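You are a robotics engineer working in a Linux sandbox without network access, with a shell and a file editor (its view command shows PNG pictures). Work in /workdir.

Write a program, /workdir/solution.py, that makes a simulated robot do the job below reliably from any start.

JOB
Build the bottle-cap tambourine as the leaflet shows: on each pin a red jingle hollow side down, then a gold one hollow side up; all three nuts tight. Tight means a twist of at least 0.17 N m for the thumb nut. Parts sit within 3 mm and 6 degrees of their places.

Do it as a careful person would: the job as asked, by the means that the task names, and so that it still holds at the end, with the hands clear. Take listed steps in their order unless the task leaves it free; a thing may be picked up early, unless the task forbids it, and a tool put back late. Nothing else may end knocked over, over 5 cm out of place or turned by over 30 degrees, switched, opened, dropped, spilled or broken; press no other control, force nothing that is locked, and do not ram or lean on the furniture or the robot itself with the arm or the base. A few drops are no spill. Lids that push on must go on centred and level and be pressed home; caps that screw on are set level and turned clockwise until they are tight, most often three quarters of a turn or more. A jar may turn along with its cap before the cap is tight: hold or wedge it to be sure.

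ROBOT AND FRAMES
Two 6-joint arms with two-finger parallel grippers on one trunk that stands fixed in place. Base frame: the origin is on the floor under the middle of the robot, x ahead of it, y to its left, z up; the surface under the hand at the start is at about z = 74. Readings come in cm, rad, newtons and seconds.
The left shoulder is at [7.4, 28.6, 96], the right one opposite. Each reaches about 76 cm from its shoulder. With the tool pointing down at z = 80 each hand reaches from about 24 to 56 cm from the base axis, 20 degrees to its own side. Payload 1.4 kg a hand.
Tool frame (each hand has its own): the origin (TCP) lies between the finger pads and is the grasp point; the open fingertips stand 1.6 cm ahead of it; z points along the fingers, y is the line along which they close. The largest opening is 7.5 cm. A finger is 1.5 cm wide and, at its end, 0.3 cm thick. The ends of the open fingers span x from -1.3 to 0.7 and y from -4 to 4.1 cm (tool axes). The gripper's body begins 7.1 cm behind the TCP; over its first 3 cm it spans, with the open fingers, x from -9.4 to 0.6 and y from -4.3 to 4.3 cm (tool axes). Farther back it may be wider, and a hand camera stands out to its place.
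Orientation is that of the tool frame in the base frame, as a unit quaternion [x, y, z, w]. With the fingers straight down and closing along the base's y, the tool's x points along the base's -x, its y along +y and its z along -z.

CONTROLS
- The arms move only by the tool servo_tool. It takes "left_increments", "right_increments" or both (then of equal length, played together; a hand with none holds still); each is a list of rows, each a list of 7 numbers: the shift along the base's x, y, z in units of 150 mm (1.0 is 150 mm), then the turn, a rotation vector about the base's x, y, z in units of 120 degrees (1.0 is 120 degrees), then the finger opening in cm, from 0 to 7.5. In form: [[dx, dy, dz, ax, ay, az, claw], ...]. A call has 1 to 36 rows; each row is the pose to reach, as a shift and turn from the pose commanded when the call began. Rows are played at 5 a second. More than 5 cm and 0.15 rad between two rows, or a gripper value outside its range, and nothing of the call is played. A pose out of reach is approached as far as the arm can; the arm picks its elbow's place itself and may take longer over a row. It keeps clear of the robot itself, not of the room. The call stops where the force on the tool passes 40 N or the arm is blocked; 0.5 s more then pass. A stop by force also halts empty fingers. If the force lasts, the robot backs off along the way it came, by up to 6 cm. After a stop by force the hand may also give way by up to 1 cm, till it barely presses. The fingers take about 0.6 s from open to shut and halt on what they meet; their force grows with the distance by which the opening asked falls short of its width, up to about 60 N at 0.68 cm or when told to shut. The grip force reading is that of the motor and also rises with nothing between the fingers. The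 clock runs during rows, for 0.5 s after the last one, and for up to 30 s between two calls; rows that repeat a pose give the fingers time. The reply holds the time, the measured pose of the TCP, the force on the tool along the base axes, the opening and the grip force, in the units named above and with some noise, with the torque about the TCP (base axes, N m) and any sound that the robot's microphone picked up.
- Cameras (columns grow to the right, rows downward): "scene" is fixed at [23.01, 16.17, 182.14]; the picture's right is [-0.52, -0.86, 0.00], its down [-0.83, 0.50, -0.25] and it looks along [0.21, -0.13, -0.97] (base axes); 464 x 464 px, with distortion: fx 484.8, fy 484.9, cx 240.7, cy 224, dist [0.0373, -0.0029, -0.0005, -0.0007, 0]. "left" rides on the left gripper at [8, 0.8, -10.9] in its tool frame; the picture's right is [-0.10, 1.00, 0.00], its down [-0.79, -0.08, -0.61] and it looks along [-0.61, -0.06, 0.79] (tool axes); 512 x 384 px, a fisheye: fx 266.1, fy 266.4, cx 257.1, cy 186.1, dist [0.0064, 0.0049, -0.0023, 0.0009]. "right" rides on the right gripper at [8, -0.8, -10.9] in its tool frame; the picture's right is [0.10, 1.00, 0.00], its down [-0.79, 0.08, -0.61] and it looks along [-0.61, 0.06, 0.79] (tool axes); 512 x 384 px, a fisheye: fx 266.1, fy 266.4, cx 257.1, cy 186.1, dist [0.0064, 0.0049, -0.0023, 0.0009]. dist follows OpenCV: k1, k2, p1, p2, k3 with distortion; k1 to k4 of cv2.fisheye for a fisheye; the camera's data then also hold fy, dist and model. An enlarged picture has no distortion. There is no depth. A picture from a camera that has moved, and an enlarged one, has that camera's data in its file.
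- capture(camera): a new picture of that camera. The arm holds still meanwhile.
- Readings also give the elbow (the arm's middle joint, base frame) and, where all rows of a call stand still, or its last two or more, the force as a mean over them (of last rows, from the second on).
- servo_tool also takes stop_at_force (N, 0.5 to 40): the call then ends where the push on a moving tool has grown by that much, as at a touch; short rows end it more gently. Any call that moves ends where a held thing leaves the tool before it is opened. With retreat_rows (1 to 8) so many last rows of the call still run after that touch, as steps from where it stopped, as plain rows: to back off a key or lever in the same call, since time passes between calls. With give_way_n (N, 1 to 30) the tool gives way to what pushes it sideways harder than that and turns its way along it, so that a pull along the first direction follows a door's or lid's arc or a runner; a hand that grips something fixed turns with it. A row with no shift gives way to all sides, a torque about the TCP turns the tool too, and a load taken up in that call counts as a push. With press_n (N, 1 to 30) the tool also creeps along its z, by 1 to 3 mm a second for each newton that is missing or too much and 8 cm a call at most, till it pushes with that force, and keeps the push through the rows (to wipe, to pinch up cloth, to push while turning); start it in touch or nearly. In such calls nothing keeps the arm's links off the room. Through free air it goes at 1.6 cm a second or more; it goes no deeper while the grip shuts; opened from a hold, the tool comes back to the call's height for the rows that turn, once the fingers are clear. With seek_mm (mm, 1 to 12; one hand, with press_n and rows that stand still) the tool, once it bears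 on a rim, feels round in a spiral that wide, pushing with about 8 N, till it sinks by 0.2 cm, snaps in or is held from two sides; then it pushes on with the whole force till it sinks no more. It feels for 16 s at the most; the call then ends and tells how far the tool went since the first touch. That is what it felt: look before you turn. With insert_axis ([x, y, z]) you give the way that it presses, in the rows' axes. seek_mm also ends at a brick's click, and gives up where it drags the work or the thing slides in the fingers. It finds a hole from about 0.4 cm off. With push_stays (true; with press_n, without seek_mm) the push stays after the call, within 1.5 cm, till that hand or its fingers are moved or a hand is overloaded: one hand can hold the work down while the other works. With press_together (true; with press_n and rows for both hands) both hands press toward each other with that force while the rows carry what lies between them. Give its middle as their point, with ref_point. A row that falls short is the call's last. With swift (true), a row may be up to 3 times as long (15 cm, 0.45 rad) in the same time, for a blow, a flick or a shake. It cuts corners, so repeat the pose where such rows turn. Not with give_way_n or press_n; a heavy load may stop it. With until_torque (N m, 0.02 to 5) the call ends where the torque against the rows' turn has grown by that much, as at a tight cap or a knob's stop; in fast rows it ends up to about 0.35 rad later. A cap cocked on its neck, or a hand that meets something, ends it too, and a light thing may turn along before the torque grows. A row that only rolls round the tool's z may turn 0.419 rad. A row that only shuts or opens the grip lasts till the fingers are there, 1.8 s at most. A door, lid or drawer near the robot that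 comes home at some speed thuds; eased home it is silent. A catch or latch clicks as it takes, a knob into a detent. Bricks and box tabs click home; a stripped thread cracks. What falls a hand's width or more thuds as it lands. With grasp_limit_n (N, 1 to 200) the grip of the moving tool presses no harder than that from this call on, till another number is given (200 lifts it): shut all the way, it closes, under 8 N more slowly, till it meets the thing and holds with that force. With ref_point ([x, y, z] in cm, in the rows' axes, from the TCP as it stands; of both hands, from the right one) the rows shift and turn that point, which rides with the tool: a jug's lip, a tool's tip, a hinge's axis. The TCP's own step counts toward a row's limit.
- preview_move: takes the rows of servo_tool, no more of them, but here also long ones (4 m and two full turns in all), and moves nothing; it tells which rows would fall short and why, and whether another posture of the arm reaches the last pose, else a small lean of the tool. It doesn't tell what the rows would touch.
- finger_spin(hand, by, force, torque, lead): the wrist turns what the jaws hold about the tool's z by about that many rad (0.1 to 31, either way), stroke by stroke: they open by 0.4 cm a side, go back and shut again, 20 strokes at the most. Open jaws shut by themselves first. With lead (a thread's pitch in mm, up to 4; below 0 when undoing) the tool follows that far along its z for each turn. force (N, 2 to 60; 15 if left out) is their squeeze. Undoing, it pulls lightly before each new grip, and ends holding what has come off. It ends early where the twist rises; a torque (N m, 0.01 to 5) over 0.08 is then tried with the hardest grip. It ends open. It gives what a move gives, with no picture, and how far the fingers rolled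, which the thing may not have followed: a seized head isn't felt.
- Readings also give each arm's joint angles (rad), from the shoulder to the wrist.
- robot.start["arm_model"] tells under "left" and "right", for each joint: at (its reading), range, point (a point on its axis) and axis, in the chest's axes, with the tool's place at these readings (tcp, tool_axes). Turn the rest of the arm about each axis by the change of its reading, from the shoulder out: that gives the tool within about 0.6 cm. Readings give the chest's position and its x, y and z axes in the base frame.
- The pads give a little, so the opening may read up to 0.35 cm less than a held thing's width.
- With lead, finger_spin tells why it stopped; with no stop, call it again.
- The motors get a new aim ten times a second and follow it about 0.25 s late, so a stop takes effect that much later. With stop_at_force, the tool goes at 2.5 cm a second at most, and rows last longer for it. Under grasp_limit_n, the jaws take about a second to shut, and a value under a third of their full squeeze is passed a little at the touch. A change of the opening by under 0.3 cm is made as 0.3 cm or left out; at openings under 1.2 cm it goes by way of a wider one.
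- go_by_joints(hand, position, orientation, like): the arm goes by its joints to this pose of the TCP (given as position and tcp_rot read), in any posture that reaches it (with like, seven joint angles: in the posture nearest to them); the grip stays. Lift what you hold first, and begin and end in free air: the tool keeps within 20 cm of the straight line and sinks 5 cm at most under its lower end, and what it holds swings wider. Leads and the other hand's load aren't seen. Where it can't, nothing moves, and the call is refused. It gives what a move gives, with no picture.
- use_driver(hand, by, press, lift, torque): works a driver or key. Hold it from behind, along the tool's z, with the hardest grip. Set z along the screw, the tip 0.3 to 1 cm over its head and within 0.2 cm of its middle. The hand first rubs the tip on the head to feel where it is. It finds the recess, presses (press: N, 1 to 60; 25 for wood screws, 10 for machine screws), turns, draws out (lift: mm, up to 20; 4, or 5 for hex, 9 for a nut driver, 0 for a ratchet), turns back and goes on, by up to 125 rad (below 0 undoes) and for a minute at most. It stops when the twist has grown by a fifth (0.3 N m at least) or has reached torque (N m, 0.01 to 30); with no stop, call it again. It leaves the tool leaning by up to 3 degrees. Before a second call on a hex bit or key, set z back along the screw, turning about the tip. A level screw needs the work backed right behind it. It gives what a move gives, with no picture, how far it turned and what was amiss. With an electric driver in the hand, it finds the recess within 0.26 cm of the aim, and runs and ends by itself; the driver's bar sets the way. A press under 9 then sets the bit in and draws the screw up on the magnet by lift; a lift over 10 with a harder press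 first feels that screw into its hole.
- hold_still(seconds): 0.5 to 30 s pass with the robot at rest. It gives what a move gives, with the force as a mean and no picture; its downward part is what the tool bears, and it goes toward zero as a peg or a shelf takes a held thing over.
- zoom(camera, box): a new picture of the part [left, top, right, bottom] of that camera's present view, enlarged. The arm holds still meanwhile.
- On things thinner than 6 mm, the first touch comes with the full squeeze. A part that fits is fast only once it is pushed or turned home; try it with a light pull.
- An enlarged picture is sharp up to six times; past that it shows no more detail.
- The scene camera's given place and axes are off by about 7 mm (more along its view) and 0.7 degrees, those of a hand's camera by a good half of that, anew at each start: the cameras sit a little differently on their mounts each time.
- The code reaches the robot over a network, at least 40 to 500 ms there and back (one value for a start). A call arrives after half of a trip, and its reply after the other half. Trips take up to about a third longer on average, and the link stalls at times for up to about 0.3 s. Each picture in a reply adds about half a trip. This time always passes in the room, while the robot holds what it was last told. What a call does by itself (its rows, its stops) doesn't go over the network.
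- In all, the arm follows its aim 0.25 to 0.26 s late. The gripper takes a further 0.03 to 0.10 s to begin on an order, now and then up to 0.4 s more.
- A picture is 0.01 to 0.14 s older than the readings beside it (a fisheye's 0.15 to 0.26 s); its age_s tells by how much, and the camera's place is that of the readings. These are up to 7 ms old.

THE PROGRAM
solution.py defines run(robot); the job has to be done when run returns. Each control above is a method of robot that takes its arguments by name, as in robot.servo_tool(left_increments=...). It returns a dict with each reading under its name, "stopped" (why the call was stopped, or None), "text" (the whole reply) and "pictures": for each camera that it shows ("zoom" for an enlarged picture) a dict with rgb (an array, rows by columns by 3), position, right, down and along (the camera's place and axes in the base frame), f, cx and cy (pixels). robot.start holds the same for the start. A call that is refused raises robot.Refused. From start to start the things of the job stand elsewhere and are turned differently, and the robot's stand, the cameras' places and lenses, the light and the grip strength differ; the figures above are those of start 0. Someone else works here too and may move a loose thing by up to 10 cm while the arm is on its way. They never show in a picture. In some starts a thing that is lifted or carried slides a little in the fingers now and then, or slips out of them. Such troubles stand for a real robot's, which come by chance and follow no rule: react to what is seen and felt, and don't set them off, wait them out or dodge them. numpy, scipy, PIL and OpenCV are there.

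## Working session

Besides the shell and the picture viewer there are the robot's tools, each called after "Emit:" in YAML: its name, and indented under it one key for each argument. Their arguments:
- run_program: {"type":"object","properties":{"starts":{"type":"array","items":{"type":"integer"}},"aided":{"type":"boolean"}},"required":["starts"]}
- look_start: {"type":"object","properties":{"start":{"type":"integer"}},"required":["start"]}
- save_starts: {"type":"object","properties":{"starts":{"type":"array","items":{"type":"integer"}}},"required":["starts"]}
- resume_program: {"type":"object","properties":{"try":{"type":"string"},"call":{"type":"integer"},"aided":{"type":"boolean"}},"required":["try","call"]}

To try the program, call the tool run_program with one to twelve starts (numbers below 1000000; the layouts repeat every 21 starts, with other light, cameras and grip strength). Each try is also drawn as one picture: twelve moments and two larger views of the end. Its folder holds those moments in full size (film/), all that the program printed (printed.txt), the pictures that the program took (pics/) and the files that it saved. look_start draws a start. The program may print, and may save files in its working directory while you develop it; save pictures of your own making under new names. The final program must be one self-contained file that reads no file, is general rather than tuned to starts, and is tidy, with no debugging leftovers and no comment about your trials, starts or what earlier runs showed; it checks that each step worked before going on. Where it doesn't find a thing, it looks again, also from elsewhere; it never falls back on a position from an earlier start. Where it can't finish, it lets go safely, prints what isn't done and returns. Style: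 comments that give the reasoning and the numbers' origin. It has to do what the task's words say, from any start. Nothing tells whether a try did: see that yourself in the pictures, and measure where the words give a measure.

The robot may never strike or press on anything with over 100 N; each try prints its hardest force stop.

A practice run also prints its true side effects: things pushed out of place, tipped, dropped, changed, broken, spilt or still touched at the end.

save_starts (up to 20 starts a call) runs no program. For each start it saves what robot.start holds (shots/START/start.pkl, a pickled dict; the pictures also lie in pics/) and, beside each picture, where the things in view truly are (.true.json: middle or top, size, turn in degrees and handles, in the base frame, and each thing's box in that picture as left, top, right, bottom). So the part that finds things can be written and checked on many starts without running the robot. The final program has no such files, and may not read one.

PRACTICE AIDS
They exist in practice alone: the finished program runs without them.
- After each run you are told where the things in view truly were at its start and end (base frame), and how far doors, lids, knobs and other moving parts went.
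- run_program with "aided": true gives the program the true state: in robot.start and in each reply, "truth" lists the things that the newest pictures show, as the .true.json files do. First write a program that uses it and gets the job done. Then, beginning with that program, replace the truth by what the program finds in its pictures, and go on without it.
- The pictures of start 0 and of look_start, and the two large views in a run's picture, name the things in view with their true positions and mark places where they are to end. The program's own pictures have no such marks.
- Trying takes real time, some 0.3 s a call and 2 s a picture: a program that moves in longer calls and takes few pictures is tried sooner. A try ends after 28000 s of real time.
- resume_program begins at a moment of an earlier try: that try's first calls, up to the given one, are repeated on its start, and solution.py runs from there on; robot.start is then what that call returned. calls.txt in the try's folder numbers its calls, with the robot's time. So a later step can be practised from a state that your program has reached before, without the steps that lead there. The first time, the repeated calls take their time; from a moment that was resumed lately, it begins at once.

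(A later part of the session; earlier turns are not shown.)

```bash
cd /workdir && ls && wc -l src/*.py && cat build.sh && cat src/50_job.py
```

```text
__pycache__
build.sh
core.py
dev.py
harness.py
hoopfit.py
last.sh
lg.sh
lib.py
mont.py
pic.py
pics
py
runs
shots
solution.py
src
start0
stats.py
tape.py
tmp
tr.sh
vis.py
  110 src/10_base.py
  394 src/20_vision.py
  335 src/30_arm.py
   56 src/35_calibration.py
   34 src/38_room.py
  318 src/40_bench.py
  603 src/50_job.py
 1850 total
#!/bin/bash
cd /workdir; cat src/*.py > core.py

# ---------------------------------------------------------------- the job

CARRY = 83.0            # TCP height at which a held part clears the bolts by a finger's breadth
NEAR = 28.0             # nothing is put down nearer to the trunk than this x
LEANS = (0.0, 0.1, 0.2, 0.3, 0.4, 0.5, 0.6, 0.7, -0.15, -0.3)   # rad; leaning the fingers outward adds up to 17 cm of reach
TIPPING = (-0.5, -0.35, 0.65, 0.8)      # leans 1.15 rad apart, at which hand and camera still clear the table
RELEASE = {RED: 0.95, GOLD: 1.1, BEAD: 0.5, NUT: CAP + 0.55}    # a part is let go this far over the hoop, the fingertips clear of it
PART_OPENING, RING_OPENING = 4.8, 6.0       # about 1 cm to spare on each side; the jingles wait 5.2 cm apart
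RING_WIDTH = HOOP_OUTER - HOOP_INNER + 0.1  # flat pads don't get into the curve
# Where to aim (tool x, y; cm) after a part has met the tip of its post, which takes a miss of 0.15 cm.
RETRIES = [(0, 0), (0.12, 0), (-0.12, 0), (0, 0), (0, 0.13), (0, -0.13), (0.26, 0), (-0.26, 0)]


class Stance:
    """One way for a hand to hold a part that stands at some place."""

    def __init__(self, arm, lean, yaw, T, cost):
        self.arm, self.lean, self.yaw, self.pose, self.cost = arm, lean, yaw, T, cost

    @cached_property
    def roomy(self):
        T = self.pose
        return not near_trunk(T) or self.arm.has_room(at_height(T, CARRY), shifted(T, [-1, 0, 0]))


def like(stances):
    """The arms and leans that occur among these stances."""
    return list(dict.fromkeys((stance.arm, stance.lean) for stance in stances))


def ring_grips(leans):
    """Hand poses in a ring's frame (origin on its top): across its width, midway between two posts."""
    for lean in leans:
        for k in np.arange(8) + 0.5:
            for way in (1, -1):
                R = hand_axes(k * np.pi / 4 + way * np.pi / 2, lean)
                # The fingertips span x from -1.3 to 0.7; their lowest corner stays just over the ring's underside.
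                yield lean, pose(R, post_at(k) + (np.sin(lean) - 0.78) * UP - R @ [-0.3, 0, FINGERTIP])


class Job(Bench):
    def __init__(self, robot):
        super().__init__(robot)
        self.carried = None                 # (kind, stance, pose in the tool's frame) of what a hand holds
        self.tried = []                     # the stances used since the last step that worked
        self.turned = dict.fromkeys(BOLTS, 0.0)     # rad that each nut has been screwed on
        self.tight = []
        self.settled = None                 # where the hoop was put to be worked on

    # -- planning a carry

    def stances(self, kind, place, among=None, yaws=None):
        """The ways to hold a part at place. Small leans and rolls and a well bent elbow cost least."""
        discs, hand, found = self.obstacles(place), hand_points(PART_OPENING), []
        for arm, lean in among or [(arm, lean) for arm in self.arms for lean in LEANS]:
            failed = sum(old.arm is arm and old.lean == lean for old in self.tried)
            for yaw in yaws or arm.bearing(place) + np.array([0, 0.5, -0.5, 1, -1, 1.5, -1.5]):
                T = kind.grip(place, yaw, lean)
                bent = arm.bend(T, at_height(T, CARRY))
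                if bent > 0.35 and clearance(apply(T, hand), discs) > 0.15:
                    hidden = max(0, 16 - (T @ arm.mount)[0, 3])     # the robot's stand gets in the camera's way
                    cost = abs(lean) + 0.4 * abs(wrapped(yaw - arm.bearing(place))) + 1.5 * max(0, 0.8 - bent) + 0.2 * (failed + hidden)
                    found.append(Stance(arm, lean, yaw, T, cost + 2 * self.cramped(hand, T)))
        return found

    def pair_up(self, firsts, lasts, tilt=0.0):
        """The cheapest two stances of one arm between which the part tilts that much; with the lean kept, it stays level."""
        pairs = [(a, b) for a in firsts for b in lasts if a.arm is b.arm and np.isclose(abs(a.lean - b.lean), tilt)]
        for a, b in sorted(pairs, key=lambda pair: pair[0].cost + pair[1].cost):
            self.park(self.other(a.arm))
            if a.roomy and b.roomy:
                return a, b

    def free_spots(self, near):
        """Places on the bare table, in easy reach and with room for the fingers, the nearest first."""
        spots = np.stack([GRID_X, GRID_Y, np.full_like(GRID_X, TABLE)], -1)[::5, ::5][self.room[::5, ::5] > 3.5]
        discs = self.obstacles(near) + [[*self.hoop[:2, 3], HOOP_OUTER + 1, CARRY]]
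        return sorted((p for p in spots if p[0] > NEAR and self.ends[0] + 10 < p[1] < self.ends[1] - 10
                       and 25 < min(apart(p, arm.base) for arm in self.arms) < 46
                       and clearance(p[None] - 9 * UP, discs) > 5), key=lambda p: apart(p, near))

    # -- small parts

    def hover(self, kind, stance):
        stance.arm.opening = PART_OPENING
        stance.arm.arrive(*stance.arm.way_to(raised(stance.pose, kind.high + 1.8), CARRY))

    def lift(self, kind, place, stance, grip, lies):
        """Take the part that was listed at place and has the pose lies, with the hand at grip."""
        arm = stance.arm
        arm.come_down(grip, kind.high + 1.2)
        arm.grip(22, 2 * kind.radius)
        self.loose[kind] = [p for p in self.loose[kind] if p is not place]
        self.carried = kind, stance, inverse(arm.pose) @ lies
        arm.move(raised(arm.pose, 1.2), pace=0.5)       # slowly off the peg

    def pick(self, kind, place, stance):
        arm = stance.arm
        log(kind.name, "from", place, arm.name, "lean", stance.lean, "roll %.1f" % (stance.yaw - arm.bearing(place)), "t", arm.reply["t"])
        self.tried.append(stance)
        self.hover(kind, stance)
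        try:
            seen = self.find_part(arm, kind, place)
        except Trouble:
            if not kind.jingle:
                bore = self.find_lying(arm, kind, place)[1]
                self.stand_up(kind, place, TIPPING, [bore, bore + np.pi])
            raise
        self.lift(kind, place, stance, kind.grip(seen, stance.yaw, stance.lean), flat_pose(seen))

    def let_go(self):
        self.carried[1].arm.fingers(PART_OPENING)
        self.carried = None

    def set_down(self, goal, stance):
        kind, _, held = self.carried
        arm, R = stance.arm, stance.pose[:3, :3]
        rims = apply(held, np.vstack([circle(r, z, 12)[0] for r, z in kind.profile])) @ R.T
        T = pose(R, goal - [*rims[:, :2].mean(0), rims[:, 2].min()])
        arm.move(*arm.way_to(raised(T, 1.5), CARRY))
        arm.move(raised(T, -0.3), pace=0.5, free=False)
        arm.relax()
        self.let_go()
        arm.rise(CARRY)
        self.loose[kind].append(goal)
        self.ruled_out = [(other, p) for other, p in self.ruled_out if apart(p, goal) > 3]

    def stand_up(self, kind, place, leans, yaws):
        """Tip a lying part by 66 degrees in the fingers and set it down; from 48 on, even a bead falls upright by itself.

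        It is taken at one of these leans and yaws. On its side a nut is as high as a bead, and is held like one.
        """
        spots = self.free_spots(place)[:60:2]
        # If no hand can lean that way where the part lies, it is first laid elsewhere, its bore toward the arm.
        for tilt, among in ((1.15, list(product(self.arms, leans))), (0, None)):
            firsts = self.stances(BEAD, place, among, yaws)
            among = list(product(self.arms, TIPPING)) if tilt else like(firsts)
            for spot in spots if firsts else []:
                plan = self.pair_up(firsts, self.stances(BEAD, spot, among), tilt)
                if plan:
                    first, last = plan
                    log("stand up", first.arm.name, first.lean, "roll %.1f" % wrapped(first.yaw - first.arm.bearing(place)), last.lean, spot)
                    self.hover(BEAD, first)
                    seen, bore = self.find_lying(first.arm, kind, place)
                    yaw = first.yaw + wrapped(bore - first.yaw, np.pi)
                    self.lift(kind, place, first, BEAD.grip(seen, yaw, first.lean), lying(kind, seen, yaw))
                    return self.set_down(spot, last)
        raise Trouble("no hand can stand up the %s at %s" % (kind.name, np.round(place[:2])))

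    def turn_over(self, place):
        """Tip a nut by 80 degrees onto its rim (from 70 on it stays there), and then onward."""
        firsts = self.stances(NUT, place, list(product(self.arms, [0.9])))
        for spot in self.free_spots(place)[:80] if firsts else []:
            lasts = [b for b in self.stances(BEAD, spot, list(product(self.arms, [-0.5])))
                     if any(a.roomy for a in self.stances(BEAD, spot, [(b.arm, 0.8)], [b.yaw]))]
            plan = self.pair_up(firsts, lasts, 1.4)
            if plan:
                log("turn over", spot, plan[1].arm.name, "roll %.1f" % (plan[1].yaw - plan[1].arm.bearing(spot)))
                self.pick(NUT, place, plan[0])
                self.set_down(spot, plan[1])
                return self.stand_up(NUT, spot, [0.8], [plan[1].yaw])
        raise Trouble("no hand can turn the nut over")

    def ferry(self, kind, place, suits):
        """Move a part to the nearest free spot that suits."""
        firsts = self.stances(kind, place)
        for spot in [spot for spot in self.free_spots(place) if suits(spot)][:25] if firsts else []:
            plan = self.pair_up(firsts, self.stances(kind, spot, like(firsts)))
            if plan:
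                log("ferry to", spot)
                self.pick(kind, place, plan[0])
                return self.set_down(spot, plan[1])
        raise Trouble("no hand can move the %s at %s" % (kind.name, np.round(place[:2])))

    def draw_near(self, place):
        """Drag a nut that is too far off to be pinched, with the shut fingertips hooked behind it.

        With the camera turned to the side the hand can lean till it lies almost in line with the arm.
        """
        arm = min(self.arms, key=lambda arm: apart(place, arm.base))
        hand, discs, plans = hand_points(0), self.obstacles(place), []

        def hook(R, at):
            behind = R[:, 2] * [1, 1, 0] / np.linalg.norm(R[:2, 2])
            return pose(R, at + (NUT.radius + 0.8) * behind + 0.4 * UP - R @ [-0.1, 0, FINGERTIP])

        for lean, roll, aside, length in product((0.7, 0.8, 0.9, 1.0), (1.57, -1.57), (0, 0.2, -0.2, 0.4, -0.4), (8, 5, 3)):
            yaw = arm.bearing(place) + aside
            R, pull = hand_axes(yaw, lean) @ turn([0, 0, roll]), -length * heading(yaw)
            way = [hook(R, place + share * pull) for share in (0, 0.5, 1)]
            if self.room_at(place + pull)[0] > 2 and arm.bend(*way, at_height(way[0], CARRY)) > 0.45:
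                if clearance(np.vstack([apply(T, hand) for T in way]), discs) > 0.3:
                    plans.append((lean + abs(aside) - 0.1 * length + 2 * self.cramped(hand, *way), R, pull))
        if not plans:
            raise Trouble("no hand reaches the nut at %s" % np.round(place[:2]))
        _, R, pull = min(plans, key=lambda plan: plan[0])
        log("draw", place, pull, R[:, 2])
        self.park(self.other(arm))
        arm.opening = 0
        arm.arrive(*arm.way_to(raised(hook(R, place + pull), 6), CARRY), raised(hook(R, place), 3))
        seen = self.find_part(arm, NUT, place)
        arm.arrive(raised(hook(R, seen), 1.5), pace=1.0)
        pressed = raised(hook(R, seen), -1.2)       # a few newtons keep the tips on the table
        arm.move(pressed, pace=0.5, free=False)
        log("   on it", gap(arm.pose, hook(R, seen))[:3], arm.reply[arm.name + "_force"])
        arm.follow(arm.path_through([shifted(pressed, pull)], 0.8, arm.joints_for(pressed)), free=False)
        arm.move(raised(hook(R, seen + pull), 3), pace=1.0, rest=1)
        drawn = np.r_[self.find_part(arm, NUT, seen + pull, 4)[:2], TABLE]
        self.loose[NUT] = [drawn if p is place else p for p in self.loose[NUT]]
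        return drawn

    def thread(self, k, stance):
        """Bring the held part's hole onto post k. Returns the hand's pose with the hole at the post's tip, and that tip."""
        kind, first, guess = self.carried
        arm, axes, held = stance.arm, stance.pose[:3, :3], guess
        tip, retries = apply(self.hoop, post_at(k) + UP * post_high(k)), list(RETRIES)
        for _ in range(len(RETRIES) + 3):
            point = apply(held, kind.mouth * UP)
            q = arm.joints_for(pose(axes, tip - axes @ point))
            if q is None or not retries:
                break
            hover = arm.pose_at(arm.sunk(q, point, tip[2] + kind.radius + kind.mouth + 0.5))    # from there the tip shows
            arm.arrive(*arm.way_to(hover, CARRY))
            held = self.held_part(arm, kind, held)
            self.carried, point = (kind, first, held), apply(held, kind.mouth * UP) + [*retries[0], 0]
            tip = self.tip_of(arm, k)
            log("   miss", arm.landing(arm.q, [point], [tip]))
            for _ in range(4):
                t = arm.reply["t"]  # DEV
                aimed = arm.aim([point], [tip], 0.05)
                if not aimed:
                    break
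                tip = self.tip_of(arm, k)
                log("   aimed", "%.1f s" % (arm.reply["t"] - t), arm.landing(arm.q, [point], [tip]))
                if np.linalg.norm(arm.landing(arm.q, [point], [tip])) < 0.075:
                    break
            if not aimed:
                continue
            R = arm.pose_at(arm.sunk(arm.q, point, tip[2]))[:3, :3]
            entry = pose(R, tip - R @ point)
            self.pending = kind, k
            arm.sink(point, tip[2] - 0.5, raised(entry, -0.9))
            log("   down", apply(arm.pose, point) - tip, arm.reply[arm.name + "_force"])
            if apply(arm.pose, point)[2] < tip[2] - 0.55:       # a part that stands on the tip reads 0.2 to 0.3 lower
                return entry, tip
            log("   BLOCKED")
            retries.pop(0)
            arm.move(raised(arm.pose, 1.2), pace=0.6, free=False)
        raise Trouble("the %s does not go onto its post" % kind.name)

    def fit_part(self, kind, k):
        """Take a waiting part and put it on post k."""
        if not self.loose[kind]:
            raise Trouble("a %s is missing" % kind.name)
        self.bring_hoop_near()
        # Leaning more than 0.5 rad, the camera is too low to judge the post's place; a stretched arm can't be aimed finely.
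        lasts = [b for b in self.stances(kind, apply(self.hoop, post_at(k) + RELEASE[kind] * UP))
                 if b.lean <= 0.5 and b.arm.bend(raised(b.pose, 5)) > 0.62]
        place = min(self.loose[kind], key=lambda p: apart(p, self.hoop[:3, 3]))
< truncated lines 295-333 >
...ay).min() > need:
                in_way = [(kind, p) for kind, p in self.on_table() if goal is not here and min(apart(p, w) for w in way[1:]) < HOOP_OUTER + 3]
                best = min(best, (cost + len(in_way), goal, in_way), key=lambda choice: choice[0])
        return best[1:]

    def bring_hoop_near(self):
        here = self.hoop[:3, 3]
        if self.settled is not None and apart(here, self.settled) < 3:
            return
        goal, in_way = self.work_place()
        log("work place", goal, len(in_way))
        for kind, place in in_way:
            self.ferry(kind, place, lambda spot: min(apart(spot, w) for w in np.linspace(here, goal, 12)) > HOOP_OUTER + 5)
        self.slide_hoop(flat_pose(goal, yaw_of(self.hoop)), 1.5, np.pi)
        self.settled = self.hoop[:3, 3]

    def slide_plan(self, goal):
        """The arm and grip that take the hoop farthest toward goal, and the share of the way that they manage."""
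        hand, discs, plans = hand_points(RING_OPENING), self.obstacles(hoop=False), []
        for lean, G in ring_grips((0, 0.25, 0.5)):
            G = raised(G, CAP * self.capped)
            if clearance(apply(self.hoop @ G, hand_points(RING_WIDTH + 0.2)), self.post_discs(self.hoop)) < 0:
                continue
            for arm in self.arms:
                done = 0
                for share in np.linspace(0, 1, 11):
                    T = between(self.hoop, goal, share) @ G
                    if T[0, 3] < NEAR or arm.bend(T, raised(T, 5)) < 0.5 or clearance(apply(T, hand), discs) < 0.2:
                        break
                    done = share
                if done:
                    plans.append((done - 0.1 * lean + 0.02 * arm.bend(self.hoop @ G), arm, G, done))
        for _, arm, G, share in sorted(plans, key=lambda plan: -plan[0]):
            way = [raised(self.hoop @ G, 5)] + [between(self.hoop, goal, s) @ G for s in np.linspace(0, share, 4)]
            self.park(self.other(arm))
            if not any(map(near_trunk, way)) or arm.has_room(*way):
                return arm, G, share
        raise Trouble("no hand can shift the hoop")

    def slide_hoop(self, goal, near, angle):
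        """Slide the hoop over the table by its rim, till it is within near (cm) and angle (rad) of goal."""
        for _ in range(6):
            miss = gap(goal, self.hoop)
            if np.linalg.norm(miss[:2]) < near and abs(miss[5]) < angle:
                return
            arm, G, share = self.slide_plan(goal)
            log("slide", miss[:2], "%.0f" % np.degrees(miss[5]), arm.name, "share", share, "t", arm.reply["t"])
            arm.opening = RING_OPENING
            arm.arrive(*arm.way_to(raised(self.hoop @ G, 5), CARRY + 1))
            start = self.refit_hoop(arm.capture(), 1.0)
            start = flat_pose(start[:3, 3], yaw_of(start))
            arm.come_down(start @ G, 2.5)
            arm.grip(30, RING_WIDTH)
            held = inverse(arm.pose) @ self.hoop
            way = [raised(between(start, goal, s) @ G, 0.1) for s in np.linspace(0, share, 12)[1:]]
            arm.move(*way, pace=2.0, free=False)
            arm.relax()
            slid = arm.pose @ held
            self.hoop = flat_pose([*slid[:2, 3], HOOP_TOP], yaw_of(slid))
            arm.fingers(RING_OPENING)
            arm.move(raised(arm.pose, 5), pace=1.5, rest=1)
            self.refit_hoop(arm.capture(), 1.0)
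        raise Trouble("the hoop does not get to its place")

    # -- the teal hoop

    def teal_grip(self, arm):
        """The grip on the teal hoop nearest to the arm."""
        for _, G in sorted(ring_grips((0, 0.2, 0.4)), key=lambda grip: (grip[0], apart((self.teal @ grip[1])[:3, 3], arm.base))):
            T = self.teal @ G
            if (arm.bend(T, raised(T, 8)) > 0.4 and clearance(apply(T, hand_points(RING_OPENING)), self.obstacles(self.teal)) > 0
                    and (not near_trunk(T) or arm.has_room(raised(T, 8), T))):
                return G
        raise Trouble("no hand can take the teal hoop")

    def take_teal(self, arm):
        """Lift the teal hoop; returns its pose in the tool's frame."""
        self.park(self.other(arm))
        arm.opening = RING_OPENING
        for height in (6, 2.5):       # the first look shows its holes, between which it is taken
            G = self.teal_grip(arm)
            arm.arrive(*arm.way_to(raised(self.teal @ G, height), CARRY + 1))
            view = arm.capture()
            seen = view.pose @ self.find_teal(view, inverse(view.pose) @ self.teal, 1.0)
            self.teal = flat_pose([*seen[:2, 3], self.teal[2, 3]], yaw_of(seen))
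        ring = flat_pose(seen[:3, 3], yaw_of(seen))
        arm.come_down(ring @ G, 2)
        arm.grip(200, RING_WIDTH)
        held = inverse(arm.pose) @ ring
        self.carried = None, Stance(arm, 0, 0, arm.pose, 0), held
        arm.move(raised(arm.pose, 1.5), pace=0.5)
        arm.move(at_height(arm.pose, CARRY + 2), rest=1)
        was = held  # DEV
        held = arm.mount @ self.find_teal(arm.capture(), inverse(arm.mount) @ held, 0.6)
        log("   held", gap(held, was)[:3], np.degrees(gap(held, was)[3:]))
        return held

    def fit_teal(self):
        """Lower the teal hoop over all three bolts at once."""
        self.bring_hoop_near()
        arm = self.left
        log("teal t", arm.reply["t"])
        held = self.take_teal(arm)
        turns = sorted((held @ flat_pose([0, 0, 0], k * np.pi / 4) for k in range(8)),
                       key=lambda Z: apart((self.hoop @ inverse(Z))[:3, 3], arm.base))
        held = next((Z for Z in turns if arm.bend(*(raised(self.hoop @ inverse(Z), z) for z in (CAP, 9))) > 0.5), None)
        if held is None:
            raise Trouble("the teal hoop cannot be brought over the bolts")
        holes = [post_at(k) - HOOP_THICK * UP for k in BOLTS]
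        H = self.hoop
        for attempt in range(5):
            entry = raised(flat_pose(H[:3, 3], yaw_of(H)) @ inverse(held), BOLT_HIGH + HOOP_THICK)
            hover = arm.pose_at(arm.sunk(arm.joints_for(entry), held[:3, 3], H[2, 3] + BOLT_HIGH + HOOP_THICK + 0.7))
            arm.arrive(*arm.way_to(hover, CARRY + 2))
            for look in range(4):
                view = arm.capture()
                H = self.refit_hoop(view, least=0.15)
                held = arm.mount @ self.find_teal(view, inverse(arm.mount) @ held, 0.3)
                points, tips = apply(held, holes), apply(H, [post_at(k) + BOLT_HIGH * UP for k in BOLTS])
                miss = np.linalg.norm(arm.landing(arm.q, points, tips), axis=1).max()
                log("   miss", arm.landing(arm.q, points, tips).ravel(), "heights", (apply(arm.pose, points) - tips)[:, 2])
                if miss < 0.1 or miss > 0.3 or look == 3 or not arm.aim(points, tips, 0.07):
                    break
            if miss > 0.1:
                continue
            point, tip = points.mean(0), tips.mean(0)
            entry = arm.pose_at(arm.sunk(arm.q, point, tip[2]))
            arm.sink(point, tip[2] - 0.5, raised(entry, -1.2))
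            view = arm.capture()
            seen = view.pose @ self.find_teal(view, inverse(arm.mount) @ held, 0.6)
            log("   down", (apply(arm.pose, points) - tips)[:, 2], (apply(seen, holes) - tips)[:, 2], arm.reply[arm.name + "_force"])
            if (apply(seen, holes) - tips)[:, 2].max() < -0.3:
                break
            arm.move(raised(arm.pose, 1.5), pace=0.6, free=False)
        else:
            raise Trouble("the teal hoop does not go over the bolts")
        arm.move(raised(entry, -2.2), pace=0.4, free=False)
        arm.fingers(RING_OPENING)
        self.carried, self.capped = None, True
        arm.move(raised(entry, 2), pace=1.2, rest=1)
        self.refit_hoop(arm.capture())

    # -- the nuts

    def face_bolt(self, k):
        """Turn the hoop so that bolt k is on the right arm's side, where the upright hand can roll freely."""
        self.bring_hoop_near()
        centre = self.hoop[:3, 3]
        side = self.right.bearing(centre) + np.pi + 0.4     # a little away from the left hand
        self.slide_hoop(flat_pose(centre, side - k * np.pi / 4), 3.0, 0.25)

    def hold_down(self, k):
        """The left fingertips press on the teal hoop opposite bolt k, the hand leaning away from the right one."""
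        arm = self.left
        arm.opening = 0

        def touch(R):
            return pose(R, apply(self.hoop, post_at(k + 4) + CAP * UP) - R @ [-0.3, 0, FINGERTIP])

        for yaw in (0, 0.3, 0.6, 0.9):
            R = turn([0, 0, yaw]) @ turn([-0.7, 0, 0]) @ hand_axes(0)
            if arm.bend(touch(R), raised(touch(R), 5)) > 0.6:
                break
        arm.arrive(*arm.way_to(raised(touch(R), 4), CARRY + 2))
        self.refit_hoop(arm.capture(), 2.5, least=0.2)      # the free strokes have pushed it about
        arm.arrive(raised(touch(R), 1.5), pace=1.5)
        arm.move(raised(touch(R), -1.8), pace=0.5, free=False)      # the soft arm makes 7 N of that
        log("   hold", yaw, gap(arm.pose, touch(R))[:3], arm.reply["left_force"])
        if abs(gap(arm.pose, touch(R))[2]) > 0.9:
            raise Trouble("the left hand does not rest on the teal hoop")

    def screw_home(self, k):
        """Run the nut on bolt k down and tighten it, stroke by stroke."""
        arm, holding, idle = self.right, False, []
        self.face_bolt(k)
        self.park(self.left)
        nut = apply(self.hoop, post_at(k))
        yaw = arm.bearing(nut)

        def grip(roll):
            return NUT.grip(nut, yaw + roll, 0)

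        def widest():
            for sweep in (1.8, 1.6, 1.4, 1.1, 0.8):
                if arm.bend(grip(0)) > 0.3 and arm.has_room(*(grip(r) for r in np.linspace(sweep, -sweep, 9))):
                    return sweep
            raise Trouble("the right hand has no room to turn the nut")

        def roll_to(end, pace, height=0.0, **options):
            rolls = np.linspace(roll, end, int(abs(end - roll) / pace) + 2)[1:]
            arm.follow([arm.joints_for(raised(grip(r), height)) for r in rolls], free=False, swift=True, **options)
            return end

        arm.opening, sweep, roll, twist = PART_OPENING, None, 0.0, 0.0
        while self.turned[k] < 12 * 2 * np.pi:
            turns = self.turned[k] / (2 * np.pi)
            nut[2] = HOOP_TOP + CAP + max(0, 0.55 - 0.1 * turns)        # it starts 5.5 mm up; the pitch is 1 mm
            if sweep is None:
                arm.move(*arm.way_to(raised(grip(0), 1.5), CARRY))
                sweep = widest()
            if turns > 4.9 and not holding:
                self.hoop = shifted(self.hoop, (nut - apply(self.hoop, post_at(k))) * [1, 1, 0])
                self.hold_down(k)
                holding, sweep = True, widest()
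            roll = roll_to(sweep, BACK, 0.4, rest=2)
            nut = self.find_part(arm, NUT, nut)
            arm.move(grip(sweep), pace=0.5)
            arm.grip(35 if holding else 12, 2 * NUT.radius)
            while roll > 0.01 - sweep and twist < TWIST:
                step = min(roll + sweep, max(0.45, (TWIST - twist) / 0.12) if holding else np.inf)
                roll = roll_to(roll - step, FORTH if turns and twist < 0.1 else 0.13)
                self.turned[k] += step
                torque = arm.reply["right_torque"][2]
                idle += [] if holding else [torque]
                twist = max(twist, torque - np.median(idle or [0.1])) if holding else 0
                log("      turns %.2f" % (self.turned[k] / 2 / np.pi), "torque %.2f" % torque, gap(arm.pose, grip(roll))[:3], arm.width, "t", arm.reply["t"])
            arm.relax()
            arm.fingers(PART_OPENING)
            if twist >= TWIST:
                self.tight.append(k)
                log("TIGHT", k, "idle %.2f" % np.median(idle or [0.1]), "t", arm.reply["t"])
                break
        arm.rise(CARRY)
        self.left.rise(CARRY + 2)
        self.refit_hoop(arm.capture(), 2.5)
        if k not in self.tight:
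            raise Trouble("the nut does not get tight")

    # -- all of it

    def next_step(self):
        """The leaflet's next step that is not done yet, as (what, how)."""
        if self.hoop is None:
            return "finding the parts", self.survey
        for kind in (RED, GOLD, BEAD):
            for k in POSTS[kind]:
                if k not in self.fitted[kind]:
                    return "a " + kind.name, lambda: self.fit_part(kind, k)
        if not self.capped:
            return "the teal hoop", self.fit_teal
        side = self.right.bearing(self.hoop[:3, 3]) + np.pi + 0.4
        for k in sorted(set(BOLTS) - set(self.tight), key=lambda k: abs(wrapped(yaw_of(self.hoop) + k * np.pi / 4 - side))):
            if k in self.fitted[NUT]:
                return "tightening a nut", lambda: self.screw_home(k)
            return "a nut", lambda: (self.face_bolt(k), self.fit_part(NUT, k))

    def put_back(self):
        """Set a carried part on the table, or the teal hoop where it was taken."""
        kind, stance, _ = self.carried
        arm = stance.arm
        arm.rise(CARRY + 2)
        if kind is None:
            arm.move(*arm.way_to(raised(stance.pose, 1.5), CARRY + 2))
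            arm.move(stance.pose, pace=0.5, free=False)
            return arm.fingers(RING_OPENING)
        for spot in self.free_spots(arm.pose[:3, 3])[:25]:
            lasts = self.stances(kind, spot, [(arm, stance.lean)])
            plan = self.pair_up(lasts, lasts)
            if plan:
                return self.set_down(spot, plan[0])

    def clear_hands(self):
        """Put down what is carried, let go of what is not, and lift both hands."""
        if self.carried:
            arm = self.carried[1].arm
            # What has shifted in the fingers may be jammed on a post, and would lift the hoop with it.
            if arm.width > 1 and not (arm.lost and self.pending):
                with suppress(Trouble):
                    self.put_back()
            self.carried = None
        for arm in self.arms:
            if arm.opening == 0 and arm.width > 0.1:
                arm.fingers(min(arm.width + 2, 7.5))
            arm.rise(CARRY + 2)

    def build(self):
        """Work through the leaflet. After any trouble the hands are cleared and everything is looked for anew."""
        troubles = 0
        while self.next_step() and troubles <= MAX_TROUBLES:
            try:
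                if troubles:
                    self.clear_hands()
                    self.look_around()
                self.next_step()[1]()
                troubles, self.tried = 0, []
            except (Trouble, self.left.robot.Refused) as trouble:
                log("TROUBLE", self.next_step() and self.next_step()[0], trouble)
                troubles += 1
            checkpoint(self)
        self.clear_hands()
        for arm in self.arms:
            self.park(arm)


TWIST = 0.3
FORTH, BACK = 0.22, 0.33
MAX_TROUBLES = 0


def log(*words):
    print(*words)


def checkpoint(job):
    pass
```

```bash
cd /workdir && cat src/40_bench.py
```

```text
# ---------------------------------------------------------------- what lies where

TEAL_TOP = STAND_TOP + HOOP_THICK
CAP = BEAD.high + HOOP_THICK        # the fitted teal hoop's top over the pinned hoop's
SEAT = {RED: 0.0, GOLD: RED.high, BEAD: 0.0, NUT: CAP}      # where a fitted part's underside is, over the hoop
POSTS = {RED: PINS, GOLD: PINS, BEAD: BOLTS, NUT: BOLTS}


def merged(sightings):
    """One place for each thing among sightings (place, weight), the weightiest first."""
    groups = []
    for place, weight in sightings:
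        near = [g for g in groups if g[0][2] == place[2] and apart(np.mean(g, axis=0), place) < 2.5]
        near[0].append([*place, weight]) if near else groups.append([[*place, weight]])
    return [np.median(g, axis=0)[:3] for g in sorted(groups, key=lambda g: -np.sum(g, axis=0)[3])]


def lying(kind, place, yaw):
    """The pose of a part that lies on its side at place, its bore toward yaw."""
    return pose(turn([0, 0, yaw]) @ turn([0, np.pi / 2, 0]), place + kind.radius * UP - kind.high / 2 * heading(yaw))


def cells_near(places, radius):
    return np.any([np.hypot(GRID_X - p[0], GRID_Y - p[1]) < radius for p in places] or [GRID_X < 0], axis=0)


class Bench:
    """What is known of the things on the table, and the looking that keeps it true."""

    def __init__(self, robot):
        self.arms = self.left, self.right = Arm(robot, "left"), Arm(robot, "right")
        self.hoop = self.teal = None        # poses of the two hoops' tops
        self.capped = False                 # whether the teal hoop is on
        self.loose = {kind: [] for kind in POSTS}       # where the parts that still wait stand
        self.fitted = {kind: [] for kind in POSTS}      # the posts that have theirs
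        self.pending = None                 # (kind, post) of a part that may or may not be on
        self.ruled_out = []                 # (kind, place) where a close look found no such part
        self.pegs, self.stand = [], None
        self.searches = 0

    def other(self, arm):
        return self.left if arm is self.right else self.right

    # -- the whole table

    def outlook(self, arm, radius, inward, lean):
        bearing = -arm.side * inward
        return pose(hand_axes(bearing, lean), np.r_[(arm.base + radius * heading(bearing))[:2], 95])

    def park(self, arm):
        """Out of the other arm's way and view."""
        T = self.outlook(arm, 27, -0.3, 0.15)
        if np.abs(gap(T, arm.pose)).max() > 1.5:
            arm.move(*arm.way_to(T, 86), pace=4.5)

    def sweep(self, arm):
        """Wide pictures of the arm's half of the table."""
        self.park(self.other(arm))
        views = []
        aside = 0.1 * (self.searches % 3)     # each new search looks from elsewhere
        for radius, inward, lean in ((29, -0.3, 0.15), (38, -0.2, 0.42), (38, 0.25, 0.42), (27, 0.6, 0.0)):
            T = self.outlook(arm, radius, inward + aside, lean)
            arm.arrive(*([T] if views else arm.way_to(T, 86)), pace=4.5)
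            views.append(arm.capture())
        return views

    def circle_hoop(self, arm, place):
        """Zooms of the hoop from above, from both sides and from low down."""
        views = []
        for choices in ([(0, lean, 31) for lean in (0.05, 0.15, 0.25, 0.35, 0.45, 0.55)],
                        [(roll, lean, 28) for roll in (0.9, 0.7, 0.5, 0.3) for lean in (0.35, 0.5, 0.62)],
                        [(0, 0.65, 27), (0, 0.7, 34)],
                        [(roll, lean, 28) for roll in (-0.9, -0.7, -0.5, -0.3) for lean in (0.35, 0.5, 0.62)]):
            for roll, lean, distance in choices:
                R = hand_axes(arm.bearing(place) - arm.side * roll, lean)
                sight = R @ [-np.sin(0.33), 0, np.cos(0.33)]      # the middle of what the fingers leave in view
                T = pose(R, place - distance * sight - R @ arm.mount[:3, 3])
                if arm.bend(T) > 0.65:
                    arm.arrive(T, pace=4.5)
                    views.append(arm.zoom([256, 130], 130))
                    break
        return views

    def sight_rings(self, views, colour, z):
        """Fits of a hoop of this colour, in those pictures that show one."""
        spots = [(view, *spot_ring(view, colour, z)) for view in views]
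        fits = [fit_at(view, lambda eye: ring_edges(eye, colour), flat_pose(place), [3, 3, 2, 0.08, 0.08, 1e-3], 1.5)
                for view, place, match in spots if match > 0.35]
        return [fit for fit in fits if fit.share > 0.55]

    def survey(self):
        """Find everything, and calibrate the arms on the two hoops."""
        views, rings = [], {HOOP_TOP: [], TEAL_TOP: []}
        for arm in self.arms:
            wide = self.sweep(arm)
            arm.grey = table_grey(wide)
            rings[HOOP_TOP] += self.sight_rings(wide, "wood", HOOP_TOP)
            rings[TEAL_TOP] += self.sight_rings(wide, "teal", TEAL_TOP)
            if not rings[HOOP_TOP]:
                raise Trouble("the pinned hoop is not in sight")
            zooms = self.circle_hoop(arm, max(rings[HOOP_TOP], key=lambda fit: fit.share).pose[:3, 3])
            arm.fingertips = find_fingertips(zooms)
            rings[HOOP_TOP] += self.sight_rings(zooms, "wood", HOOP_TOP)
            views += wide
        misfits = calibrate(self.arms, rings)
        log("misfits", misfits.round(1))
        self.place_hoop([fit for fit in rings[HOOP_TOP] if fit.view.fisheye is None])
        self.take_stock(views)

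    def place_hoop(self, fits):
        if not fits:
            raise Trouble("the pinned hoop is not in sight")
        self.hoop = flat_pose([*np.median([fit.pose[:2, 3] for fit in fits], axis=0), HOOP_TOP], spot_yaw(fits, self.capped))
        log("hoop", self.hoop[:3, 3], "%.0f" % np.degrees(wrapped(yaw_of(self.hoop) + np.pi / 4)))

    def look_around(self):
        """Find everything anew, after something was not where or as it should be."""
        self.searches += 1
        if self.hoop is None:
            return self.survey()
        views = [view for arm in self.arms for view in self.sweep(arm)]
        colour, z = ("teal", HOOP_TOP + CAP) if self.capped else ("wood", HOOP_TOP)
        places = [fit.pose[:3, 3] for fit in self.sight_rings(views, colour, z)] or [self.hoop[:3, 3]]
        zooms = self.circle_hoop(self.right, np.median(places, axis=0))
        self.place_hoop(self.sight_rings(zooms, colour, z))
        if self.pending:
            kind, k = self.pending
            seat = apply(self.hoop, post_at(k) + SEAT[kind] * UP)
            if sum(apart(p, seat) < 1 for view in zooms for p, _ in spot_parts(view, kind, seat[2])) >= 2:
                self.fitted[kind].append(k)
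                log("   is on after all", kind.name, k)
            self.pending = None
        self.take_stock(views)

    def take_stock(self, views):
        """The loose parts, the teal hoop and the bare table, from wide pictures."""
        # From afar, a gold jingle that has strayed onto the table looks like a nut.
        doubts = self.ruled_out + [(GOLD, p) for p in self.loose[NUT]]
        on_pegs = {kind: merged(seen for view in views for seen in self.seen_on_pegs(view, kind)) for kind in (RED, GOLD)}
        self.pegs = self.pegs or on_pegs[RED][:len(PINS)] + on_pegs[GOLD][:len(PINS)]
        for kind in POSTS:
            places = on_pegs.get(kind, []) + merged(seen for view in views for seen in self.seen_on_table(view, kind))
            places.sort(key=lambda p: sum(k is kind and np.linalg.norm(p - d) < 1.5 for k, d in doubts))
            log("   ", kind.name, np.round(places, 0).reshape(-1, 3)[:9].tolist())
            if kind is NUT:
                places = [p for p in places if all(np.linalg.norm(p - gold) > 1.5 for gold in self.loose[GOLD])]
            self.loose[kind] = places[:len(POSTS[kind]) - len(self.fitted[kind])]
        if not self.capped:
            fits = self.sight_rings(views, "teal", TEAL_TOP)
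            if not fits:
                raise Trouble("the teal hoop is not in sight")
            x, y, z = np.median([fit.pose[:3, 3] for fit in fits], axis=0)
            self.teal = flat_pose([x, y, TEAL_TOP if self.stand is None or z > HOOP_TOP + 0.75 else HOOP_TOP])
            self.stand = self.teal[:3, 3] if self.teal[2, 3] > HOOP_TOP else self.stand
            log("teal", self.teal[:3, 3], z)
        self.map_table(views)

    def in_range(self, place):
        return min(apart(place, arm.base) for arm in self.arms) < 80

    def seen_on_pegs(self, view, kind):
        """Jingles that wait on the tray have wood around them."""
        return [(place, 1) for place, plain in spot_parts(view, kind, kind.rest)
                if plain < 0.75 and self.in_range(place) and apart(place, self.hoop[:3, 3]) > HOOP_OUTER + 1.5]

    def seen_on_table(self, view, kind):
        """Parts on the table, weighted by how much bare table is around them. What is on a peg or post isn't one."""
        alike = (GOLD, NUT) if kind.colour == "gold" else (kind,)
        taken = [apply(self.hoop, post_at(k) + SEAT[other] * UP) for other in alike for k in self.fitted[other]]
        taken += [peg - 0.7 * (kind is BEAD) * UP for peg in self.pegs]      # the pegs' feet look like beads
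        for place, plain in spot_parts(view, kind, TABLE):
            uv = view.project(place + kind.high / 2 * UP)
            if self.in_range(place) and all(apart(view.on_level(uv, other[2] + 0.3), other) > 2.2 for other in taken):
                yield place, np.interp(plain, [0.5, 0.75], [0.05, 1])

    def on_table(self):
        return [(kind, p) for kind in POSTS for p in self.loose[kind] if p[2] == TABLE]

    def map_table(self, views):
        """How far each spot is from anything that stays (edge, tray, stand, leaflet), and those things as discs."""
        bare = sum(np.nan_to_num(from_above(view, "table", TABLE)) > 0.5 for view in views) >= 2
        top = ndimage.binary_fill_holes(bare)
        movable = cells_near([self.hoop[:3, 3]], HOOP_OUTER + 1.2 + 2 * self.capped) | cells_near([p for _, p in self.on_table()], 2.8)
        bare |= movable & ndimage.binary_closing(top, iterations=5)
        taken = ndimage.binary_opening(~bare, np.ones((3, 3)))      # specks under 1.5 cm are dirt or grain
        self.room = ndimage.distance_transform_edt(np.pad(~taken, 1))[1:-1, 1:-1] * GRID
        known = np.where(cells_near([self.stand], 15), STAND_TOP - 0.2, TRAY_TOP * cells_near(self.pegs, 7))
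        cells = np.stack([GRID_X, GRID_Y, known], -1)[::3, ::3][(taken & (top | (known > 0)))[::3, ::3]]
        self.low_things = [[x, y, 0.9, z] for x, y, z in cells if z]
        self.tall_things = [[x, y, 2.0, TABLE + 30] for x, y, z in cells if not z]
        self.ends = np.median([GRID_Y[0, row][[0, -1]] for row in top[(GRID_X[:, 0] > 40) & (GRID_X[:, 0] < 70)] if row.any()], axis=0)

    def cramped(self, hand, *poses):
        """Whether hand or wrist would be over something that may be tall, or past an end of the table, where a wall may be."""
        points = np.vstack([apply(T, np.vstack([hand, WRIST])) for T in poses])
        return clearance(points, self.tall_things) < 0 or not self.ends[0] < points[:, 1].min() < points[:, 1].max() < self.ends[1]

    def room_at(self, places):
        cells = (np.asarray(places)[..., :2] - [GRID_X[0, 0], GRID_Y[0, 0]]) / GRID
        return ndimage.map_coordinates(self.room, np.moveaxis(np.atleast_2d(cells), -1, 0), order=1)

    def post_discs(self, hoop):
        discs = []
        for k in range(8):
            x, y, _ = apply(hoop, post_at(k))
            discs += [[x, y, 0.3, HOOP_TOP + post_high(k)]]
            discs += [[x, y, kind.radius, HOOP_TOP + SEAT[kind] + kind.high] for kind in POSTS if k in self.fitted[kind]]
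        return discs

    def obstacles(self, but=None, hoop=True):
        """All that a hand has to keep clear of, except the part at the place but."""
        discs = self.low_things + [[*p[:2], kind.radius, p[2] + kind.high] for kind in POSTS for p in self.loose[kind] if p is not but]
        discs += [[*p[:2], 0.5, p[2] + 0.3] for p in self.pegs]
        if not self.capped and but is not self.teal:
            discs += ring_discs(self.teal[:3, 3], self.teal[2, 3])
        if hoop:
            discs += ring_discs(self.hoop[:3, 3], HOOP_TOP + CAP * self.capped) + self.post_discs(self.hoop)
        return discs

    # -- from close by

    def rods(self):
        """The stretches of the posts that still show: (post, radius, from, to), heights over the hoop."""
        if self.capped:
            return [(k, BOLT_RADIUS, CAP + 0.1, BOLT_HIGH - 0.15) for k in BOLTS if k not in self.fitted[NUT]]
        return ([(k, BOLT_RADIUS, 2.4 if k in self.fitted[BEAD] else 0.2, BOLT_HIGH - 0.15) for k in BOLTS] +
                [(k, PIN_RADIUS, 0.2 + 0.65 * sum(k in self.fitted[j] for j in (RED, GOLD)), PIN_HIGH - 0.15) for k in PINS])

    def body_edges(self, eye):
        if self.capped:
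            return [(points + CAP * UP, *rest) for points, *rest in teal_edges(eye - CAP * UP, holes=False)]
        return ring_edges(eye, "wood")

    def hoop_edges(self, eye):
        return self.body_edges(eye) + [flank for k, *rod in self.rods() for flank in rod_edges(eye, [post_at(k)], *rod, "any")]

    def refit_hoop(self, view, reach=0.7, span=0.12, least=0.3):
        """The hoop's pose as this picture shows it, free of the arm's errors."""
        ring = fit_at(view, self.body_edges, self.hoop, [1, 1, 0.3, 0.005, 0.005, 1e-3], reach)
        if ring.share < least:
            raise Trouble("the hoop is not where it was")
        if self.capped:     # only a wide picture shows enough of the holes
            angle, margin = wrapped(spot_holes(view, ring.local @ flat_pose(CAP * UP)), np.pi / 4), view.fisheye is not None
        else:
            angle, margin = scan_turn(view, ring.local, self.rods(), span)
        fit = Fit(view, self.hoop_edges, ring.local @ flat_pose([0, 0, 0], angle * (margin > 0.5)), [0.1, 0.1, 0.1, 0.002, 0.002, 0.005], 0.1)
        log("   hoop", gap(fit.pose, self.hoop)[:3], np.degrees(gap(fit.pose, self.hoop)[3:]), "share %.2f margin %.1f" % (ring.share, margin))
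        self.hoop = flat_pose([*fit.pose[:2, 3], HOOP_TOP], yaw_of(fit.pose))
        return fit.pose

    def turn_to_match(self, k, place):
        """Correct the hoop's turn by where its post k was seen."""
        x, y, _ = place - self.hoop[:3, 3]
        self.hoop = flat_pose(self.hoop[:3, 3], np.arctan2(y, x) - k * np.pi / 4)

    def tip_of(self, arm, k):
        """The tip of post k as the arm's camera sees it now."""
        view = arm.zoom_on(apply(self.hoop, post_at(k) + 2 * UP), 125)
        tip = apply(self.refit_hoop(view), post_at(k) + UP * post_high(k))
        if self.capped:     # the teal hoop has play on the bolts
            fit = fit_at(view, bolt_end_edges, flat_pose(tip), [0.3, 0.3, 0.01, 1e-3, 1e-3, 1e-3], 0.4)
            log("   bolt", fit.pose[:3, 3] - tip, "share %.2f" % fit.share)
            if fit.share < 0.3:
                raise Trouble("the bolt's end is not in sight")
            tip = fit.pose[:3, 3]
            self.turn_to_match(k, tip)
        return tip

    def look_closely(self, arm, kind, place, within):
        """A zoom of place, and the nearest patch in it that may be the part."""
        view = arm.zoom_on(place + kind.high * UP, 70)
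        places = [p for p, _ in spot_parts(view, kind, place[2]) if apart(p, place) < within]
        return view, min(places, key=lambda p: apart(p, place), default=place)

    def find_part(self, arm, kind, place, within=2.6):
        """Where the part that was near place stands now. A thing of another size would seem too high or low."""
        view, guess = self.look_closely(arm, kind, place, within)
        fit = fit_at(view, kind.edges, flat_pose(guess), [1, 1, 0.15, 0.01, 0.01, 1e-3], 0.5, kind.rough)
        seen = fit.pose[:3, 3]
        log("   found", kind.name, int(guess is not place), seen - place, "share %.2f" % fit.share)
        if fit.share < 0.45 or apart(seen, place) > within + 0.5 or abs(seen[2] - place[2]) > 1.8:
            self.ruled_out.append((kind, place))
            raise Trouble("no %s stands at %s" % (kind.name, np.round(place[:2])))
        return seen

    def find_lying(self, arm, kind, place):
        """The place of a part that has fallen onto its side, and the way that its bore points."""
        view, guess = self.look_closely(arm, kind, place, 2.6)
        fit = max((fit_at(view, kind.edges, lying(kind, guess, yaw), [0.15, 1, 1, 0.3, 0.01, 1e-3], 0.5, kind.rough)
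                   for yaw in np.arange(12) * np.pi / 6), key=lambda fit: fit.share)
        seen = apply(fit.pose, kind.high / 2 * UP) - kind.radius * UP
        log("   lying", seen - place, fit.pose[:3, 2], "share %.2f" % fit.share)
        if fit.share < 0.5:
            raise Trouble("no %s is at %s" % (kind.name, np.round(place[:2])))
        return seen, np.arctan2(fit.pose[1, 2], fit.pose[0, 2])

    def held_part(self, arm, kind, guess):
        """The part's pose in the tool's frame. Its range follows from its size alone, so the guess gets a say in that."""
        view = arm.zoom_on(apply(arm.pose @ guess, kind.high / 2 * UP), 46)
        expected = inverse(arm.mount) @ guess
        fit = Fit(view, kind.pinched_edges, expected, [0.5, 0.5, 0.3, 0.03, 0.03, 1e-3], 0.5, kind.rough)
        sight = fit.local[:3, 3] / np.linalg.norm(fit.local[:3, 3])
        farther = np.clip(gap(expected, fit.local)[:3] @ sight / 2, -0.08, 0.08)
        log("   held", gap(arm.mount @ fit.local, guess)[:3], np.degrees(gap(arm.mount @ fit.local, guess)[3:]), "share %.2f" % fit.share)
        if fit.share < 0.45:
            raise Trouble("the %s is not in the fingers as it should be" % kind.name)
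        return arm.mount @ shifted(fit.local, farther * sight)

    def find_teal(self, view, guess, reach):
        """The teal hoop's pose in the camera's frame, turned so that post 0 is one of its holes."""
        ring = Fit(view, lambda eye: teal_edges(eye, False), guess, [1, 1, 0.5, 0.03, 0.03, 1e-3], reach)
        if ring.share < 0.35:
            raise Trouble("the teal hoop is not where it should be")
        angle = wrapped(spot_holes(view, ring.local), np.pi / 4)
        fit = Fit(view, teal_edges, ring.local @ flat_pose([0, 0, 0], angle), [0.1, 0.1, 0.1, 0.01, 0.01, 0.02], 0.15)
        log("   teal", gap(fit.local, guess)[:3], np.degrees(angle), "share %.2f %.2f" % (ring.share, fit.share))
        return fit.local
```

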